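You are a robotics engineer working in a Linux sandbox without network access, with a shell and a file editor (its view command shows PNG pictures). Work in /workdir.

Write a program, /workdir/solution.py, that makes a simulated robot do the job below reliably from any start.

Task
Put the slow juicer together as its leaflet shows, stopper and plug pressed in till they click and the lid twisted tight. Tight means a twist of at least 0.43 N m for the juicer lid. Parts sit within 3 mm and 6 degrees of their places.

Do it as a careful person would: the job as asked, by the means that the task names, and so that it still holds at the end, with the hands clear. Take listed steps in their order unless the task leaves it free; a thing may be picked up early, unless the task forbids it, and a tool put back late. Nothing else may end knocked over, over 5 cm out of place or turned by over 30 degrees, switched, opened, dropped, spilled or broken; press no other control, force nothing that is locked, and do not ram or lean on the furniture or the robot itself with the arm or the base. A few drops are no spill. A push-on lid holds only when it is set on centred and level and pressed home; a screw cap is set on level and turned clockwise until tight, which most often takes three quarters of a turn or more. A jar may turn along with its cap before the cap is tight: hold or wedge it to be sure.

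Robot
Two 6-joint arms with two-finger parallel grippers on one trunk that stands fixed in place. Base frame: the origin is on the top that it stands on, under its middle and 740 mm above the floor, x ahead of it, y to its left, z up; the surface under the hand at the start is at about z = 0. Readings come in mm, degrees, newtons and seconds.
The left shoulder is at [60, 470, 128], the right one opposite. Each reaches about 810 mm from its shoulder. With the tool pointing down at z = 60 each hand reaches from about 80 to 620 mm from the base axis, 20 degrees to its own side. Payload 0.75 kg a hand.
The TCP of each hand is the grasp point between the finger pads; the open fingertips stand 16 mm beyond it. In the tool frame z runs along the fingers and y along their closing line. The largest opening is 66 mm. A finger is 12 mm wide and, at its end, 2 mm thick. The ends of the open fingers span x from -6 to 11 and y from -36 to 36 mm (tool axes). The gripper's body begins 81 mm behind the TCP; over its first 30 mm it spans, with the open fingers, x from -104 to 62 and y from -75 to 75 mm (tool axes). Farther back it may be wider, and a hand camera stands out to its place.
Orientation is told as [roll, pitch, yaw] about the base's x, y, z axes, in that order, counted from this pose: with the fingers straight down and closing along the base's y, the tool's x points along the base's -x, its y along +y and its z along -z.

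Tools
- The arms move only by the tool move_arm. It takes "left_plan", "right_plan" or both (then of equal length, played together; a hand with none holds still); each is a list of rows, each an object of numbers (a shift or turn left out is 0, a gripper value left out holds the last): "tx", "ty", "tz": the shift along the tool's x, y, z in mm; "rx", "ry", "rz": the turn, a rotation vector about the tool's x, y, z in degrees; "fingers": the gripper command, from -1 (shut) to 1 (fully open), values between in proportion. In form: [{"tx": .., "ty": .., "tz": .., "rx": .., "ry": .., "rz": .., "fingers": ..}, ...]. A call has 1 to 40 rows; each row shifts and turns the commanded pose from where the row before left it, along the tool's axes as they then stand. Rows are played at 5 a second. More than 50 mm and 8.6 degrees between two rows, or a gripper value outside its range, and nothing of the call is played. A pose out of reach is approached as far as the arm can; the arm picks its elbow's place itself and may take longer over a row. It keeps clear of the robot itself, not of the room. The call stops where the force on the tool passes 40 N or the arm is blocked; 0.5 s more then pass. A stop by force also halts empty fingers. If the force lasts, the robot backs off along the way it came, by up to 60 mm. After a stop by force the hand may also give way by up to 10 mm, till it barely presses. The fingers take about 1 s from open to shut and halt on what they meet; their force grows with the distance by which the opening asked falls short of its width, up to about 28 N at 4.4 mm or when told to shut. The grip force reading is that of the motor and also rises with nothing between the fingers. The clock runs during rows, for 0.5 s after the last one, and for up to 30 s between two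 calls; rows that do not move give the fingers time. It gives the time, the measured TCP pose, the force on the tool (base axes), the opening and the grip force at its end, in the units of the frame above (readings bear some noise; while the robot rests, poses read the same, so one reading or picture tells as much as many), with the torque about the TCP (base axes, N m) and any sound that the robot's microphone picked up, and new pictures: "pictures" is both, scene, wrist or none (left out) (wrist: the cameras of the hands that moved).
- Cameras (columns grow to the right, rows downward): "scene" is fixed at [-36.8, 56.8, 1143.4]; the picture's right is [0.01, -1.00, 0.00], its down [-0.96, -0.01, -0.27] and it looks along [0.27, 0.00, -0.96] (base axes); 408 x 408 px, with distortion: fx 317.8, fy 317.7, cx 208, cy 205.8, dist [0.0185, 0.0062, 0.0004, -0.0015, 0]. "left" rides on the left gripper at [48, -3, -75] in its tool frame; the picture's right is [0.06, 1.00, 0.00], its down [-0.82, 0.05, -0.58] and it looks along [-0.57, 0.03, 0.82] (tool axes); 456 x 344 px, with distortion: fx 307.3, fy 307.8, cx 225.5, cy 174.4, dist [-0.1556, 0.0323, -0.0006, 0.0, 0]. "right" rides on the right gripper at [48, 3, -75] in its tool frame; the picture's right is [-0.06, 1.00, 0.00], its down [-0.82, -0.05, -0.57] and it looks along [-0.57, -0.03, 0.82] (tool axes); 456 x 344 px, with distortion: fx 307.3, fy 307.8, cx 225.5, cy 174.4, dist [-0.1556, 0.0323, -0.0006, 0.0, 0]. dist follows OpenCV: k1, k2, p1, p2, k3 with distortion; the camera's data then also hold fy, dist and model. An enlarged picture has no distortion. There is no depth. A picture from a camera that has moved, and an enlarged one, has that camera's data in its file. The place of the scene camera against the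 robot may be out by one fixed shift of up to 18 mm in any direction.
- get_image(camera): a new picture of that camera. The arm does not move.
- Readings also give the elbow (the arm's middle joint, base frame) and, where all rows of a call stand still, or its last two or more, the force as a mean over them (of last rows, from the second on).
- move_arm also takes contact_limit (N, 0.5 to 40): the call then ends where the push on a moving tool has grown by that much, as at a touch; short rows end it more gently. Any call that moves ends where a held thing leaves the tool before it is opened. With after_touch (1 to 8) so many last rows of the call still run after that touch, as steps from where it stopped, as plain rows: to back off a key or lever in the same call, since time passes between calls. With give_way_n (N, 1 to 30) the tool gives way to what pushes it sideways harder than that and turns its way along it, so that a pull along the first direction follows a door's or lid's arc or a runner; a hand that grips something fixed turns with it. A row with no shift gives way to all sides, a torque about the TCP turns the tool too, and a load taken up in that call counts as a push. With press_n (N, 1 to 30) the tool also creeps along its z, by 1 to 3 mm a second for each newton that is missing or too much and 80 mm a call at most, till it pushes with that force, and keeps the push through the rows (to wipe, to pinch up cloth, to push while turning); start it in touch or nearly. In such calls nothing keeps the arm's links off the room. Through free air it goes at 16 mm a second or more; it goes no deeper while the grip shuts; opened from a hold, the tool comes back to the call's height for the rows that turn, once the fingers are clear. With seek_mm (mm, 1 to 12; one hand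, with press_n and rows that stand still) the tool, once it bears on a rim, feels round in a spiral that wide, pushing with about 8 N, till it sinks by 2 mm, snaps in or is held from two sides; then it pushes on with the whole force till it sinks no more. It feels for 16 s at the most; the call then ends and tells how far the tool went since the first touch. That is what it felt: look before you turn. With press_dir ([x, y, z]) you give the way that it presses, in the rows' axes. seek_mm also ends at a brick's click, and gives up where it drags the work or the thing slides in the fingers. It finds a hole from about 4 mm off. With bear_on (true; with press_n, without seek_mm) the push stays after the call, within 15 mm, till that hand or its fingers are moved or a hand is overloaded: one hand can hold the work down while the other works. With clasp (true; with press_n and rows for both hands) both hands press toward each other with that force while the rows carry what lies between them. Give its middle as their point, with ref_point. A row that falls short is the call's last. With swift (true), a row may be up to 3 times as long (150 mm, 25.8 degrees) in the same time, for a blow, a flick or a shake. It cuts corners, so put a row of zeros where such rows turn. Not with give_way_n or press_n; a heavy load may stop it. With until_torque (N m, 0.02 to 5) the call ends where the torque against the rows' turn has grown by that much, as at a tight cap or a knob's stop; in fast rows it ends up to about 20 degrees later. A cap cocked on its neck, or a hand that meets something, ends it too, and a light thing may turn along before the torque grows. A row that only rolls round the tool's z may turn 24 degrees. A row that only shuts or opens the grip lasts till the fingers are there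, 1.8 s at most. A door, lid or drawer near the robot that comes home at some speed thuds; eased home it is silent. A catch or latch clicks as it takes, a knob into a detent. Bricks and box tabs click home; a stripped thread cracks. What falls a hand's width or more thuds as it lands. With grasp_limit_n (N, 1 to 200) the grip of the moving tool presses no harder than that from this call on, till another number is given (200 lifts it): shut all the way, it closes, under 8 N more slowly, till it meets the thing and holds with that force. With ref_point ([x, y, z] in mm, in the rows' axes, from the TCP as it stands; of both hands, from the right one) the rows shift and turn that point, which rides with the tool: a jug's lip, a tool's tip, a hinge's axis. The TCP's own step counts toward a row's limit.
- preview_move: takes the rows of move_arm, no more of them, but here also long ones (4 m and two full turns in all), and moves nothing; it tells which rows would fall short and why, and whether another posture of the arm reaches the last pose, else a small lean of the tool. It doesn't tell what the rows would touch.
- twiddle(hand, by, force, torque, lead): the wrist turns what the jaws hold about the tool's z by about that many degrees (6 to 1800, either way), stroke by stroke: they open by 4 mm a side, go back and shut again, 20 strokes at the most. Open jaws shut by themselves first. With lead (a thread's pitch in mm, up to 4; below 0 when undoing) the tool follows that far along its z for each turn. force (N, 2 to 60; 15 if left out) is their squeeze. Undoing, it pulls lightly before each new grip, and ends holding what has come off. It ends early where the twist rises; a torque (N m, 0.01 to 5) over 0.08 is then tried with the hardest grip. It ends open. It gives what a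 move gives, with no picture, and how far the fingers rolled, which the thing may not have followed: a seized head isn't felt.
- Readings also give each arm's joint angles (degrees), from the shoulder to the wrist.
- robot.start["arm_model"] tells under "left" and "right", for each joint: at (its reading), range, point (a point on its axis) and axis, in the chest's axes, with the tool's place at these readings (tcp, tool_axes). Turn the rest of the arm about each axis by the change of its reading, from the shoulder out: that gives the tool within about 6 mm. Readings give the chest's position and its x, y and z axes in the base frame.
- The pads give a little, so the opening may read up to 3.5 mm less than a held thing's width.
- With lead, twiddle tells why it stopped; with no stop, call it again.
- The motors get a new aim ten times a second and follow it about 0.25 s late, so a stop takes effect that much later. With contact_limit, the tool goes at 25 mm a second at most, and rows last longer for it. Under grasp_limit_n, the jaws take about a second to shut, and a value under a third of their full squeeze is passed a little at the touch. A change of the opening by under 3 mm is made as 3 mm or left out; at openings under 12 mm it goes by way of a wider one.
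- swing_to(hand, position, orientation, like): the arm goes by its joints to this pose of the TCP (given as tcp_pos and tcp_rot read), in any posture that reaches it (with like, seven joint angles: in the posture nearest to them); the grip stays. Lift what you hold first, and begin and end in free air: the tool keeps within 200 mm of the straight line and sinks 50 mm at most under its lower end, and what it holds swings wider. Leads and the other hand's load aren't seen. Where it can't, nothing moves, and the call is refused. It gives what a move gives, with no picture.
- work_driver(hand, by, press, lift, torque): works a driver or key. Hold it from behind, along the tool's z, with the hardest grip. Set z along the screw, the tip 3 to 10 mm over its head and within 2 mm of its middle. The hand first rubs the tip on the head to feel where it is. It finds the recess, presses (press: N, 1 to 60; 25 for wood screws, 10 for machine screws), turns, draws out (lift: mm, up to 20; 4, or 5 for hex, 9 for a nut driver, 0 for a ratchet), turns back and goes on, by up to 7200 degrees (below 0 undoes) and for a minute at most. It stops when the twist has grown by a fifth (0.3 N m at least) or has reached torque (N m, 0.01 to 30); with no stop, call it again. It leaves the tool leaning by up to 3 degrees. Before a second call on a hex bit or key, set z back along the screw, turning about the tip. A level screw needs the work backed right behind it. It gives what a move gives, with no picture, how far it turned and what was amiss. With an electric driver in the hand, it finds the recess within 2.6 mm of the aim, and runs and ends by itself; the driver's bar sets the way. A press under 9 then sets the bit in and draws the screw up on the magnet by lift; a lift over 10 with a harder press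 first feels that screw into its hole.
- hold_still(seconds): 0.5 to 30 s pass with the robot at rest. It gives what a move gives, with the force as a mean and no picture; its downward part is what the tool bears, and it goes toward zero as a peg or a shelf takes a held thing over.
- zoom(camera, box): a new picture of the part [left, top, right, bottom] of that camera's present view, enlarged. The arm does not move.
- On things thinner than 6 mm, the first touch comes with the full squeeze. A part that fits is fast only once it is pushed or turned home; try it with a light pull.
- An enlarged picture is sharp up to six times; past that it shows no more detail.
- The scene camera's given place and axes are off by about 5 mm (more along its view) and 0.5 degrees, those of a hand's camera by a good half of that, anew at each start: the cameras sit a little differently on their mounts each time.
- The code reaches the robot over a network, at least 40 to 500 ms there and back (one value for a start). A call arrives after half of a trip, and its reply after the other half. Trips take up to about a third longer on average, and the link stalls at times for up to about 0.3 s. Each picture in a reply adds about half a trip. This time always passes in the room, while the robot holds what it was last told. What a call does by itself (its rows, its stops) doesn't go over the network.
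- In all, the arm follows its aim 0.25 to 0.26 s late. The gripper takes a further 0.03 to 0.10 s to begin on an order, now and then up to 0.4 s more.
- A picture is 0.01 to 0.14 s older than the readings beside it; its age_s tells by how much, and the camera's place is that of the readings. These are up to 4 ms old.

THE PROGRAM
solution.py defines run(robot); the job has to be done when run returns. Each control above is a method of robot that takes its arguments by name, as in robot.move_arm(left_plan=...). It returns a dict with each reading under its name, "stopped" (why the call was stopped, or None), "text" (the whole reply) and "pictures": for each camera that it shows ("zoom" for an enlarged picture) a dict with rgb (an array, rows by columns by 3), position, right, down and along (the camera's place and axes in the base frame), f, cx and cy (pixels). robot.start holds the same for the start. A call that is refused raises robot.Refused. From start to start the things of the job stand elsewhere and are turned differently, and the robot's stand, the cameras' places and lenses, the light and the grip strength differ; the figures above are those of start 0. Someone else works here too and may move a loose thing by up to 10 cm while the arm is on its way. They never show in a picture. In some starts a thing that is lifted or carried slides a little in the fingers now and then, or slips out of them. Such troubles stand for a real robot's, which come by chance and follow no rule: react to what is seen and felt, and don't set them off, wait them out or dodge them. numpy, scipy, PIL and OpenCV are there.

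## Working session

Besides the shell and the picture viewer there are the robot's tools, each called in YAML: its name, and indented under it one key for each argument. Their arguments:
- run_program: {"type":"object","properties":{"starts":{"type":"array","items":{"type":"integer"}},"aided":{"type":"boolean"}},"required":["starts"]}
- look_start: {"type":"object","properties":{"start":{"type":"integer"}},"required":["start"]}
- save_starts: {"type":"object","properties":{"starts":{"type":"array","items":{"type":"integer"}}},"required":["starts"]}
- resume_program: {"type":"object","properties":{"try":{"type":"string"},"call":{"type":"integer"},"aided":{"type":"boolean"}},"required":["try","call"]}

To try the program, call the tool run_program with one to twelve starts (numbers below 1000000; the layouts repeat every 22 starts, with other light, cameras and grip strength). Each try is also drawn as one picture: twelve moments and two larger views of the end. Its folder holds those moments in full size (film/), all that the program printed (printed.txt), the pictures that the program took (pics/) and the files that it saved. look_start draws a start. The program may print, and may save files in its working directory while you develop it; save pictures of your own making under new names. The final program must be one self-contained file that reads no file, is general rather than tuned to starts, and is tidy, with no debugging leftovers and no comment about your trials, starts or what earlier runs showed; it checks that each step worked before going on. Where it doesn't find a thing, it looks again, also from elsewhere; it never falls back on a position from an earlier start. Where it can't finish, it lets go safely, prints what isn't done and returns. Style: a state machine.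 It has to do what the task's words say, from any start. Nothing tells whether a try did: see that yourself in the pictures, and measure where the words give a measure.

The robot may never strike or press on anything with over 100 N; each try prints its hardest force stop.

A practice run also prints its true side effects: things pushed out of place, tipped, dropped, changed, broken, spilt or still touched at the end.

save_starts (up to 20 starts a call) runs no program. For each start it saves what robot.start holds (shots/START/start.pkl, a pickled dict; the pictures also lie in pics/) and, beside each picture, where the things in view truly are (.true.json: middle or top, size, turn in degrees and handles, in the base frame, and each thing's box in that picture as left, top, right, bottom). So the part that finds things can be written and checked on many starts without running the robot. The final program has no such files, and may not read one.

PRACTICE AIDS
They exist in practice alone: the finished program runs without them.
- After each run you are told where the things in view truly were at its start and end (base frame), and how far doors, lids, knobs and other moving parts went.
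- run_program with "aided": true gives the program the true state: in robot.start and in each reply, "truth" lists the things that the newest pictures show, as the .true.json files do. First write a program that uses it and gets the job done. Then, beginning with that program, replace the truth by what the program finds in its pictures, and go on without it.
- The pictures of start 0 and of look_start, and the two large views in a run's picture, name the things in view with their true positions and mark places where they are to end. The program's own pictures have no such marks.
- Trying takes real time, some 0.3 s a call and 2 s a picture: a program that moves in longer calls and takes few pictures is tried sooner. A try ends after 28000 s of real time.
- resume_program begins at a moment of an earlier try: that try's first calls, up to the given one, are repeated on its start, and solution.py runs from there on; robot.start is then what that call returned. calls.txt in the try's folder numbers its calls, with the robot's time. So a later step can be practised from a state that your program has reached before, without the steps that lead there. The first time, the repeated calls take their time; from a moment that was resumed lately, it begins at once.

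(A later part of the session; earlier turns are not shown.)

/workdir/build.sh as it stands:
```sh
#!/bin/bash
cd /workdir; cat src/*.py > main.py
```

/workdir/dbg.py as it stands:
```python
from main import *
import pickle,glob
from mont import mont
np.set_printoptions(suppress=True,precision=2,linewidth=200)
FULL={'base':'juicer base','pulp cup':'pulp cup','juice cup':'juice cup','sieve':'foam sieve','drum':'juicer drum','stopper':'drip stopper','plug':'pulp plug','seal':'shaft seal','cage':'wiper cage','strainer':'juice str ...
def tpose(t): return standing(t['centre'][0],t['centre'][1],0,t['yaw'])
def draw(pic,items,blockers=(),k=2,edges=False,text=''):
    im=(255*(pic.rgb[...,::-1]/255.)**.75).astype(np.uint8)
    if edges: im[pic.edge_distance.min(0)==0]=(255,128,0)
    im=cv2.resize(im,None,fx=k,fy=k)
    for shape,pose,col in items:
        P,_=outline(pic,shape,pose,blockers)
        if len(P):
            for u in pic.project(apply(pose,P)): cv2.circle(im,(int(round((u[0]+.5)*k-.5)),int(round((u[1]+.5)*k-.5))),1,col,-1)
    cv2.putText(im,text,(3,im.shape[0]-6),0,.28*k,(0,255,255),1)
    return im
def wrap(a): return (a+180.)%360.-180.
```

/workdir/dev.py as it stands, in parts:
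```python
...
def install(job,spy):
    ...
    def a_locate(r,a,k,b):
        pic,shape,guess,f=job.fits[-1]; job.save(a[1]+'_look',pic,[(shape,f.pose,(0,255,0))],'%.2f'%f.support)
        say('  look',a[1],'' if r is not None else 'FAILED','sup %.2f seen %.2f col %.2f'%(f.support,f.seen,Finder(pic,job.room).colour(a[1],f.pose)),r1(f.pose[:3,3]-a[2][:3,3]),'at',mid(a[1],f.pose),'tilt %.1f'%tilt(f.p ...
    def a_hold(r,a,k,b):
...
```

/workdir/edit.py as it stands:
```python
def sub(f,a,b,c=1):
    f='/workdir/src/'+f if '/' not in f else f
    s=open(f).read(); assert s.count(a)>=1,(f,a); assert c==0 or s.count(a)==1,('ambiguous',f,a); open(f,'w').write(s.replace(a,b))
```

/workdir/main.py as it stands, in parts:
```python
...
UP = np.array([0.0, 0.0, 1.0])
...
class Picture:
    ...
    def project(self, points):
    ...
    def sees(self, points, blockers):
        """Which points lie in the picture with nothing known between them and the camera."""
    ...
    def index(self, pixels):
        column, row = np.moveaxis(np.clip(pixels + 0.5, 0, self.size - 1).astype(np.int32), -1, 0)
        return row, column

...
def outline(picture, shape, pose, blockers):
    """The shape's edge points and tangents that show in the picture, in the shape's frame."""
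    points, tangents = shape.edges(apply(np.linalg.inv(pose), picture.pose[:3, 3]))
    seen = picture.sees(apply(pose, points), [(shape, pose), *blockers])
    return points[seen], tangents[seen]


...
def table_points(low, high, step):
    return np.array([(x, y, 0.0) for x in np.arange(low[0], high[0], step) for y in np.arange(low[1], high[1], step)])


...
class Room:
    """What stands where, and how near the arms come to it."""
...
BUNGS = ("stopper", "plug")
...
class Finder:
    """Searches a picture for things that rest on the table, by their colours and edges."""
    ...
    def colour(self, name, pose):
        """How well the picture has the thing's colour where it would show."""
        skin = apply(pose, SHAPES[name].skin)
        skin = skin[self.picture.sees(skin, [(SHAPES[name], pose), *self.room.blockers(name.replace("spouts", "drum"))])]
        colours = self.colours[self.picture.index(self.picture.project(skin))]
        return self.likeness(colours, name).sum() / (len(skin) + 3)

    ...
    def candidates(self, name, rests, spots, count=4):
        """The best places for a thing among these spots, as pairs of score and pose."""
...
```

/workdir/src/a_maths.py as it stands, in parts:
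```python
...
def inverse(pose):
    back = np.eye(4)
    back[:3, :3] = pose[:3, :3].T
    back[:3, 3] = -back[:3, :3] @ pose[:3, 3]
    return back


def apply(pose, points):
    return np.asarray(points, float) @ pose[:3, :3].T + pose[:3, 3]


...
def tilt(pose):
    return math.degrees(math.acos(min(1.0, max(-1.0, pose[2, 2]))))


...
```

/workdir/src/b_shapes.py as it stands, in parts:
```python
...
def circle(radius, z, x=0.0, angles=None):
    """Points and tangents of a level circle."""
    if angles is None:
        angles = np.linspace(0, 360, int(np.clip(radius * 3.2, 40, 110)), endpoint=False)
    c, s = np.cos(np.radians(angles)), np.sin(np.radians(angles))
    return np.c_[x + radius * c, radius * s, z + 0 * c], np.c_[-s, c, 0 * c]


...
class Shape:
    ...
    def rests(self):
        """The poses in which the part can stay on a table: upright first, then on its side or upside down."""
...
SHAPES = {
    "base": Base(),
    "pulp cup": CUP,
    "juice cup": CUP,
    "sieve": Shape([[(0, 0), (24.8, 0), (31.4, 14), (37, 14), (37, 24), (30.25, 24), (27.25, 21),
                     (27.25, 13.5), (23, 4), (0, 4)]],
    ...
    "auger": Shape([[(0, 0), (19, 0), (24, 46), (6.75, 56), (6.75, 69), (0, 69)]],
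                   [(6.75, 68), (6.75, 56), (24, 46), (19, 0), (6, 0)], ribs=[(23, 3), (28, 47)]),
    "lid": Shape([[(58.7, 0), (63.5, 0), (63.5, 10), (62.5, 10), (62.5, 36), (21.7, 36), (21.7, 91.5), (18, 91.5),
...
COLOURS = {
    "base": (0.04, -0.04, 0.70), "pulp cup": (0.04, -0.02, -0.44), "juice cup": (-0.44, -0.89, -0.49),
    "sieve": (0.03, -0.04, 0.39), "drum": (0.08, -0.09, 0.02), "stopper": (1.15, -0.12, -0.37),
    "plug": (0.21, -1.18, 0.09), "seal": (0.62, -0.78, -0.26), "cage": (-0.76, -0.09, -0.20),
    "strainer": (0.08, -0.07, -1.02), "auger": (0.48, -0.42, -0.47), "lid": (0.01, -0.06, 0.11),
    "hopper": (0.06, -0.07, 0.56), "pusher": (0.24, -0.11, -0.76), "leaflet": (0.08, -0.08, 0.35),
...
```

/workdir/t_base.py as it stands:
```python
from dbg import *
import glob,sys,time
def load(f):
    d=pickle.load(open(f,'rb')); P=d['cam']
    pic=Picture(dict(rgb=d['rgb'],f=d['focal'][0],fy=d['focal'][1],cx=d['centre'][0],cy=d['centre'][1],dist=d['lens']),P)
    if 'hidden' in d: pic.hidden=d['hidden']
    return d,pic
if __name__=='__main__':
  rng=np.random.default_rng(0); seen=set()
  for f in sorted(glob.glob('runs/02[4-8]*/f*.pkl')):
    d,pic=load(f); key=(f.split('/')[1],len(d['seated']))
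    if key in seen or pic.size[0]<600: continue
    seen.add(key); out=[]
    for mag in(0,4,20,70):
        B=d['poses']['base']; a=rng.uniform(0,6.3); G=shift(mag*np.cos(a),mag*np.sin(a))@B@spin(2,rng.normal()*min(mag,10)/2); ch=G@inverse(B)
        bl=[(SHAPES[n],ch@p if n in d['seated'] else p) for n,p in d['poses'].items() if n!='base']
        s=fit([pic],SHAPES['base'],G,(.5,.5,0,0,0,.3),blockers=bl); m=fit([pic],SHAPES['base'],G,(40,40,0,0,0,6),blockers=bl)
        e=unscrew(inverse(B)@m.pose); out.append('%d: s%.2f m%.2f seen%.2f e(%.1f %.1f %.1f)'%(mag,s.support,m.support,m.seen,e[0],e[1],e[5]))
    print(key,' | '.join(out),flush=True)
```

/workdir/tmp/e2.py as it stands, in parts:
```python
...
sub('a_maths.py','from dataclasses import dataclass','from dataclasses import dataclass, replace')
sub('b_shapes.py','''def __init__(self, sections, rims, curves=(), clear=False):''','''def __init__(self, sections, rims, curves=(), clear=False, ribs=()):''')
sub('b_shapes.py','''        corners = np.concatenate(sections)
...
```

run_program:
  starts: [5,10,11]
  aided: true

```text
start 5: the program ran to its end; ended at 1556 s after 788 calls; force stops 0; side effects: none; picture: runs/033_start5/film.png
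truly, at the start (base frame, mm): juicer base middle [285.0, -52.0, 69.0], turned -93.0 degrees; juice cup middle [261.0, -330.0, 35.0], turned -107.0 degrees; pulp cup middle [242.0, -459.0, 35.0], turned 1.0 degrees; foam sieve middle [75.0, -294.0, 12.0], turned 123.0 degrees; juicer drum middle [460.0, 116.0, 25.0], turned -84.0 degrees; shaft seal middle [445.0, -127.0, 5.0], turned -67.0 degrees; wiper cage middle [387.0, -355.0, 28.0], turned -90.0 degrees; juice strainer middle [526.0, -365.0, 33.0], turned 171.0 degrees; juicer auger middle [353.0, -486.0, 35.0], turned 125.0 degrees; feed hopper middle [455.0, -229.0, 18.0], turned -95.0 degrees; food pusher middle [104.0, 128.0, 40.0], turned -88.0 degrees; drip stopper middle [120.0, -31.0, 11.0], turned 37.0 degrees; pulp plug middle [83.0, -102.0, 11.0], turned -142.0 degrees; juicer lid middle [235.0, 268.0, 46.0], turned -169.0 degrees; puzzle slider middle [325.0, 480.0, 14.0], turned -90.0 degrees; puzzle wheel middle [445.0, 535.0, 11.0], turned -90.0 degrees
truly, at the end (base frame, mm): juicer base middle [285.0, -52.0, 69.0], turned -93.0 degrees; juice cup middle [262.0, -331.0, 35.0], turned -108.0 degrees; pulp cup middle [132.0, -52.0, 35.0], turned 96.0 degrees; foam sieve middle [473.0, -67.0, 12.0], turned 59.0 degrees; juicer drum middle [460.0, 116.0, 25.0], turned -84.0 degrees; shaft seal middle [398.0, -76.0, 5.0], turned -127.0 degrees; wiper cage middle [406.0, -349.0, 28.0], turned -94.0 degrees; juice strainer middle [556.0, -357.0, 33.0], turned 170.0 degrees; juicer auger middle [194.0, -282.0, 29.0], turned -117.0 degrees; feed hopper middle [444.0, -195.0, 18.0], turned -101.0 degrees; food pusher middle [386.0, 241.0, 21.0], turned 47.0 degrees; drip stopper middle [99.0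, -148.0, 10.0], turned 174.0 degrees; pulp plug middle [157.0, -197.0, 14.0], turned 88.0 degrees; juicer lid middle [234.0, 268.0, 46.0], turned -169.0 degrees; wheel knob middle [465.0, 660.0, 11.0], turned -90.0 degrees; puzzle wheel middle [445.0, 535.0, 11.0], turned -90.0 degrees

start 10: the program ran to its end; ended at 1262 s after 593 calls; force stops 0; side effects: none; picture: runs/033_start10/film.png
truly, at the start (base frame, mm): juicer base middle [320.0, -70.0, 69.0], turned -90.0 degrees; juice cup middle [262.0, -336.0, 35.0], turned -96.0 degrees; pulp cup middle [296.0, -445.0, 35.0], turned -127.0 degrees; foam sieve middle [184.0, -242.0, 12.0], turned -86.0 degrees; juicer drum middle [469.0, 189.0, 25.0], turned -90.0 degrees; shaft seal middle [98.0, -147.0, 5.0], turned 30.0 degrees; wiper cage middle [70.0, -268.0, 28.0], turned 88.0 degrees; juice strainer middle [417.0, -321.0, 33.0], turned 172.0 degrees; juicer auger middle [457.0, -475.0, 35.0], turned -162.0 degrees; feed hopper middle [466.0, -193.0, 18.0], turned -95.0 degrees; food pusher middle [122.0, -26.0, 40.0], turned -135.0 degrees; drip stopper middle [215.0, 110.0, 11.0], turned 7.0 degrees; pulp plug middle [176.0, -121.0, 11.0], turned 43.0 degrees; juicer lid middle [241.0, 258.0, 46.0], turned -98.0 degrees; puzzle slider middle [325.0, 480.0, 14.0], turned -90.0 degrees; locking bone middle [235.0, 480.0, 11.0], turned -90.0 degrees
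truly, at the end (base frame, mm): juicer base middle [320.0, -70.0, 69.0], turned -90.0 degrees; juice cup middle [262.0, -336.0, 35.0], turned -96.0 degrees; pulp cup middle [553.0, -351.0, 34.0], turned -45.0 degrees; foam sieve middle [135.0, -214.0, 12.0], turned -138.0 degrees; juicer drum middle [469.0, 189.0, 25.0], turned -90.0 degrees; shaft seal middle [430.0, -396.0, 5.0], turned -24.0 degrees; wiper cage middle [171.0, -51.0, 28.0], turned 57.0 degrees; juice strainer middle [346.0, -351.0, 33.0], turned 178.0 degrees; juicer auger middle [594.0, -413.0, 26.0], turned -154.0 degrees; feed hopper middle [459.0, -281.0, 18.0], turned -61.0 degrees; food pusher middle [159.0, 115.0, 21.0], turned -158.0 degrees; drip stopper middle [407.0, 301.0, 11.0], turned 43.0 degrees; pulp plug middle [179.0, -387.0, 11.0], turned -73.0 degrees; juicer lid middle [241.0, 258.0, 46.0], turned -98.0 degrees; feeder leaflet middle [429.0, -950.0, 133.0], turned -90.0 degrees; feeder cover middle [150.0, -715.0, 15.0], turned -90.0 degrees

start 11: the program ran to its end; ended at 853 s after 458 calls; force stops 0; side effects: none; picture: runs/033_start11/film.png
truly, at the start (base frame, mm): juicer base middle [316.0, -68.0, 69.0], turned -88.0 degrees; juice cup middle [201.0, -364.0, 35.0], turned -13.0 degrees; pulp cup middle [205.0, -494.0, 35.0], turned -75.0 degrees; foam sieve middle [139.0, -177.0, 12.0], turned 162.0 degrees; juicer drum middle [475.0, 190.0, 25.0], turned -90.0 degrees; shaft seal middle [146.0, -57.0, 5.0], turned -68.0 degrees; wiper cage middle [386.0, -331.0, 28.0], turned -106.0 degrees; juice strainer middle [650.0, -369.0, 33.0], turned 115.0 degrees; juicer auger middle [389.0, -454.0, 35.0], turned 111.0 degrees; feed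 hopper middle [475.0, -200.0, 18.0], turned -90.0 degrees; food pusher middle [142.0, 31.0, 40.0], turned 45.0 degrees; drip stopper middle [471.0, -40.0, 11.0], turned -68.0 degrees; pulp plug middle [284.0, -353.0, 11.0], turned -167.0 degrees; juicer lid middle [149.0, 243.0, 46.0], turned 113.0 degrees; puzzle slider middle [325.0, 480.0, 14.0], turned -90.0 degrees; locking bone middle [235.0, 480.0, 11.0], turned -90.0 degrees
truly, at the end (base frame, mm): juicer base middle [316.0, -68.0, 69.0], turned -88.0 degrees; juice cup middle [201.0, -364.0, 35.0], turned -13.0 degrees; pulp cup middle [517.0, -414.0, 35.0], turned -72.0 degrees; foam sieve middle [191.0, -229.0, 12.0], turned 107.0 degrees; juicer drum middle [475.0, 190.0, 25.0], turned -90.0 degrees; shaft seal middle [126.0, -22.0, 5.0], turned -54.0 degrees; wiper cage middle [416.0, -309.0, 28.0], turned -70.0 degrees; juice strainer middle [156.0, 92.0, 33.0], turned 22.0 degrees; juicer auger middle [589.0, -383.0, 26.0], turned 77.0 degrees; feed hopper middle [475.0, -200.0, 18.0], turned -90.0 degrees; food pusher middle [278.0, 214.0, 40.0], turned -152.0 degrees; drip stopper middle [271.0, 299.0, 11.0], turned 172.0 degrees; pulp plug middle [284.0, -353.0, 11.0], turned -167.0 degrees; juicer lid middle [149.0, 243.0, 46.0], turned 113.0 degrees; puzzle board middle [310.0, 810.0, 33.0], turned -90.0 degrees; feeder leaflet middle [429.0, -950.0, 133.0], turned -90.0 degrees
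```

```bash
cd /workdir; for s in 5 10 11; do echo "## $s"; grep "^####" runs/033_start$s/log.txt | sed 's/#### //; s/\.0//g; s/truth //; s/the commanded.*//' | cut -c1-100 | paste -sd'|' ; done
```

```text
## 5
auger 0 [194 -282 29] 135 seen ('[178.9 -280.8 34.5]', 0)|trouble the auger is not where it was|auger 1 [194 -282 29] 135 seen ('[163.1 -280 34.5]', 180)|trouble the auger is not where it was|auger 2 [194 -282 29] 135 seen ('[179.1 -281.3 34.5]', 0)|trouble the auger is not where it was|auger 3 [194 -282 29] 135 seen ('[163.3 -280.2 34.5]', 180)|trouble the auger is not where it was|auger 4 [194 -282 29] 135 seen ('[179.2 -281.3 34.5]', 0)|trouble the auger is not where it was|auger 5 [194 -282 29] 135 seen None|stopper 0 [99 -148 10] 90 seen ('[98.9 -151.8 11]', 180)|trouble the stopper is not where it was|stopper 1 [99 -148 10] 90 seen ('[96.7 -153.3 11]', 0)|trouble the stopper is not where it was|stopper 2 [99 -148 10] 90 seen ('[95.9 -148 10]', 90)|no plan|pusher 0 [386 241 21] 84 seen None|pusher 1 [386 241 21] 84 seen None|pusher 2 [386 241 21] 84 seen None|pusher 3 [386 241 21] 84 seen None|pusher 4 [386 241 21] 84 seen None|pusher 5 [386 241 21] 84 seen None|plug 0 [152 -234 11] 180 seen ('[151.2 -232.9 11]', 180)|plug 1 [157 -197 14] 90 seen ('[156.1 -196.7 14]', 90)|no plan|strainer 0 [556 -357 33] 0 seen ('[556 -358.6 32.5]', 0)|skip auger|pulp cup 0 [132 -52 35] 0 seen ('[132 -51.3 35]', 0)|skip stopper|skip auger|cage 0 [406 -349 28] 0 seen ('[405.3 -350.6 27.5]', 0)|hopper 0 [444 -195 18] 0 seen ('[444.8 -196.1 17.5]', 0)|seal 0 [398 -76 5] 0 seen ('[398.7 -77 4.5]', 0)|sieve 0 [473 -67 12] 0 seen ('[474.3 -67.8 12]', 0)
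## 10
auger 0 [593 -412 26] 77 seen ('[572.3 -393.8 34.5]', 0)|trouble the auger is not where it was|auger 1 [593 -412 26] 77 seen ('[574.1 -397.7 28.8]', 134)|trouble the auger is not where it was|auger 2 [593 -412 26] 77 seen ('[585.3 -411.4 26.4]', 84)|no plan|stopper 0 [324 182 67] 37 seen ('[302.7 211 11]', 180)|no plan|pusher 0 [122 -26 40] 0 seen ('[158.5 115 21.2]', 84)|no plan|plug 0 [176 -121 11] 0 seen ('[179.6 -386.4 11]', 0)|strainer 0 [417 -321 33] 0 seen ('[346 -350.7 32.5]', 0)|skip auger|pulp cup 0 [296 -445 35] 0 seen ('[47.7 -400.2 34.5]', 88)|no plan|stopper 0 [391 300 10] 90 seen ('[390.5 301.5 10]', 90)|stopper 1 [407 301 11] 0 seen ('[406.7 302.7 11]', 0)|skip auger|cage 0 [171 -51 28] 0 seen ('[170.5 -51.5 27.5]', 0)|hopper 0 [459 -281 18] 0 seen ('[457.9 -279.9 17.5]', 0)|seal 0 [424 -453 5] 180 seen ('[423.4 -451.1 4.5]', 0)|seal 1 [430 -399 5] 180 seen ('[429.5 -397 4.5]', 0)|seal 2 [430 -397 5] 180 seen ('[429.9 -395.6 4.5]', 0)|seal 3 [430 -391 5] 180 seen ('[429.5 -389.1 4.5]', 0)|seal 4 [430 -400 5] 180 seen ('[429.8 -398.2 4.5]', 0)|seal 5 [430 -399 5] 180 seen ('[429.9 -398.6 4.5]', 0)|sieve 0 [135 -214 12] 0 seen ('[135 -213.9 12]', 0)
## 11
auger 0 [541 -369 35] 0 seen ('[538.8 -367.4 34.5]', 0)|stopper 0 [251 302 11] 180 seen ('[249.3 301.1 11]', 0)|stopper 1 [240 294 11] 180 seen ('[237.6 293 11]', 0)|stopper 2 [226 279 10] 90 seen ('[225.5 279.8 10]', 90)|stopper 3 [239 294 11] 0 seen ('[238.2 294.9 11]', 0)|pusher 0 [289 188 21] 84 seen ('[288.5 188.7 21.2]', 84)|pusher 1 [278 214 40] 0 seen ('[278.1 214.6 40]', 0)|no spot plug|strainer 0 [195 -52 35] 76 seen ('[194.8 -52.3 35.4]', 77)|trouble the right arm has no free way|strainer 2 [156 92 33] 0 seen ('[156.4 91.3 32.5]', 0)|auger 0 [587 -384 26] 77 seen ('[583.6 -380.7 26.4]', 84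)|no plan|pulp cup 0 [517 -414 35] 0 seen ('[515.6 -412.5 35]', 0)|stopper 0 [271 299 11] 0 seen ('[271.1 300.3 11]', 0)|skip auger|cage 0 [416 -309 28] 0 seen ('[415.3 -308.3 27.5]', 0)|no spot hopper|seal 0 [126 -22 5] 0 seen ('[126.2 -22.2 4.5]', 0)|sieve 0 [191 -229 12] 0 seen ('[190.6 -228.5 12]', 0)
```

```bash
cd /workdir && cat > tmp/t3.py <<'EOF'
import sys; sys.path.insert(0,'/workdir')
from t_base import *
ims=[]
for s,pts in [(5,[(194,-282),(99,-148),(386,241),(157,-197)]),(10,[(594,-413),(553,-351),(159,115),(48,-400)]),(11,[(589,-383),(271,299),(278,214),(156,92)])]:
    f=sorted(glob.glob(f'runs/033_start{s}/f*.pkl'))[-1]; d,pic=load(f)
    row=[]
    for x,y in pts:
        u=pic.project(apply(inverse(d['C']),(x,y,20))).astype(int); im=np.pad((pic.rgb*(1-.3*pic.hidden[...,None])).astype(np.uint8),((70,70),(70,70),(0,0)))[u[1]:u[1]+140,u[0]:u[0]+140]
        row.append(cv2.resize(im,None,fx=2,fy=2,interpolation=cv2.INTER_CUBIC))
    ims.append(np.hstack(row))
cv2.imwrite('tmp/a.jpg',np.vstack(ims)[...,::-1])
EOF
python tmp/t3.py; ls runs/033_start*/d*look.jpg | grep "auger\|stopper" | tr '\n' ' ' | sed 's/runs.033_start//g'
```

```text
10/d003_auger_look.jpg 10/d004_auger_look.jpg 10/d008_auger_look.jpg 10/d010_auger_look.jpg 10/d012_stopper_look.jpg 10/d013_stopper_look.jpg 10/d037_stopper_look.jpg 10/d038_stopper_look.jpg 10/d042_stopper_look.jpg 10/d043_stopper_look.jpg 11/d003_auger_look.jpg 11/d004_auger_look.jpg 11/d008_stopper_look.jpg 11/d009_stopper_look.jpg 11/d013_stopper_look.jpg 11/d014_stopper_look.jpg 11/d018_stopper_look.jpg 11/d019_stopper_look.jpg 11/d023_stopper_look.jpg 11/d024_stopper_look.jpg 11/d048_auger_look.jpg 11/d049_auger_look.jpg 11/d058_stopper_look.jpg 11/d059_stopper_look.jpg 5/d003_auger_look.jpg 5/d004_auger_look.jpg 5/d008_auger_look.jpg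 5/d010_auger_look.jpg 5/d012_auger_look.jpg 5/d014_auger_look.jpg 5/d016_auger_look.jpg 5/d020_stopper_look.jpg 5/d021_stopper_look.jpg 5/d027_stopper_look.jpg 5/d031_stopper_look.jpg 
```

View /workdir/tmp/a.jpg

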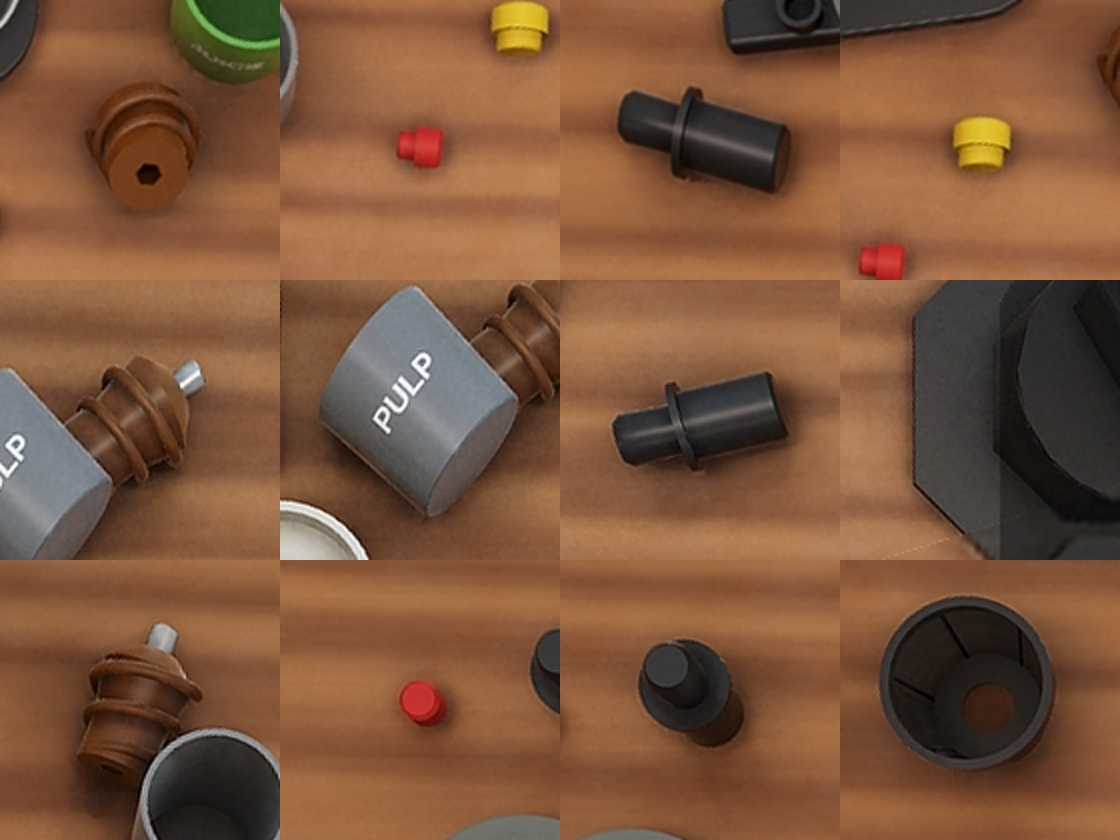

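```bash
cd /workdir && python - <<'EOF'
from edit import sub
sub('b_shapes.py','ribs=[(23, 3), (28, 47)]','ribs=[(29.7, 46)]')
EOF
./build.sh; cat > tmp/t4.py <<'EOF'
import sys; sys.path.insert(0,'/workdir')
from t_base import *
ims=[]
for s,name,x,y,tl in [(5,'auger',194,-282,135),(5,'stopper',99,-148,90),(5,'pusher',386,241,84),(5,'plug',157,-197,90),(10,'auger',594,-413,77),(10,'pulp cup',553,-351,88),(10,'pusher',159,115,84),(11,'auger',589,-383,77)]:
    f=sorted(glob.glob(f'runs/033_start{s}/f*.pkl'))[-1]; d,pic=load(f); room=Room(); room.poses={k:v for k,v in d['poses'].items() if k!=name}; F=Finder(pic,room)
    c=apply(inverse(d['C']),(x,y,0)); rest=min(SHAPES[name].rests(),key=lambda r:abs(tilt(r)-tl))
    sc,P=F.candidates(name,[rest],table_points(c[:2]-9,c[:2]+9,2))[0]
    sk=apply(P,SHAPES[name].skin); sk=sk[pic.sees(sk,[(SHAPES[name],P)])]
    print(name,round(tilt(rest)),'%.2f col %.2f'%(sc,F.colour(name,P)),apply(d['C']@P,(0,0,SHAPES[name].height/2)),np.median(F.colours[pic.index(pic.project(sk))],0),COLOURS[name])
    u=pic.project(c+20*UP).astype(int); h=25 if name in BUNGS else 55; k=400//(2*h); h=200//k
    im=cv2.resize((255*(pic.rgb[u[1]-h:u[1]+h,u[0]-h:u[0]+h,::-1]/255.)**.7).astype(np.uint8),(2*h*k,2*h*k),interpolation=cv2.INTER_CUBIC)
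    for v in pic.project(apply(P,outline(pic,SHAPES[name],P,())[0])): cv2.circle(im,tuple(((v-u+h+.5)*k-.5).round().astype(int).tolist()),1,(0,255,0),-1)
    ims.append(cv2.resize(im,(400,400)))
cv2.imwrite('tmp/a.jpg',np.vstack([np.hstack(ims[:4]),np.hstack(ims[4:])]))
EOF
python tmp/t4.py
```

```text
auger 135 0.52 col 0.38 [ 193.12 -282.24   29.15] [ 0.6  -0.68 -0.65] (0.48, -0.42, -0.47)
stopper 90 0.40 col 0.59 [  98.21 -147.07   10.  ] [ 1.02 -0.21 -0.29] (1.15, -0.12, -0.37)
pusher 84 0.42 col 0.32 [387.96 239.49  21.19] [ 0.27 -0.18 -0.76] (0.24, -0.11, -0.76)
plug 90 0.48 col 0.54 [ 156.17 -196.64   14.  ] [ 0.26 -1.24 -0.04] (0.21, -1.18, 0.09)
auger 77 0.33 col 0.55 [ 586.7  -411.45   26.32] [ 0.4  -0.36 -0.42] (0.48, -0.42, -0.47)
pulp cup 88 0.56 col 0.36 [ 551.68 -349.13   34.47] [ 0.06 -0.02 -0.11] (0.04, -0.02, -0.44)
pusher 84 0.38 col 0.33 [158.4  114.89  21.19] [ 0.17 -0.09 -0.69] (0.24, -0.11, -0.76)
auger 77 0.45 col 0.49 [ 586.68 -381.41   26.32] [ 0.47 -0.42 -0.62] (0.48, -0.42, -0.47)
```

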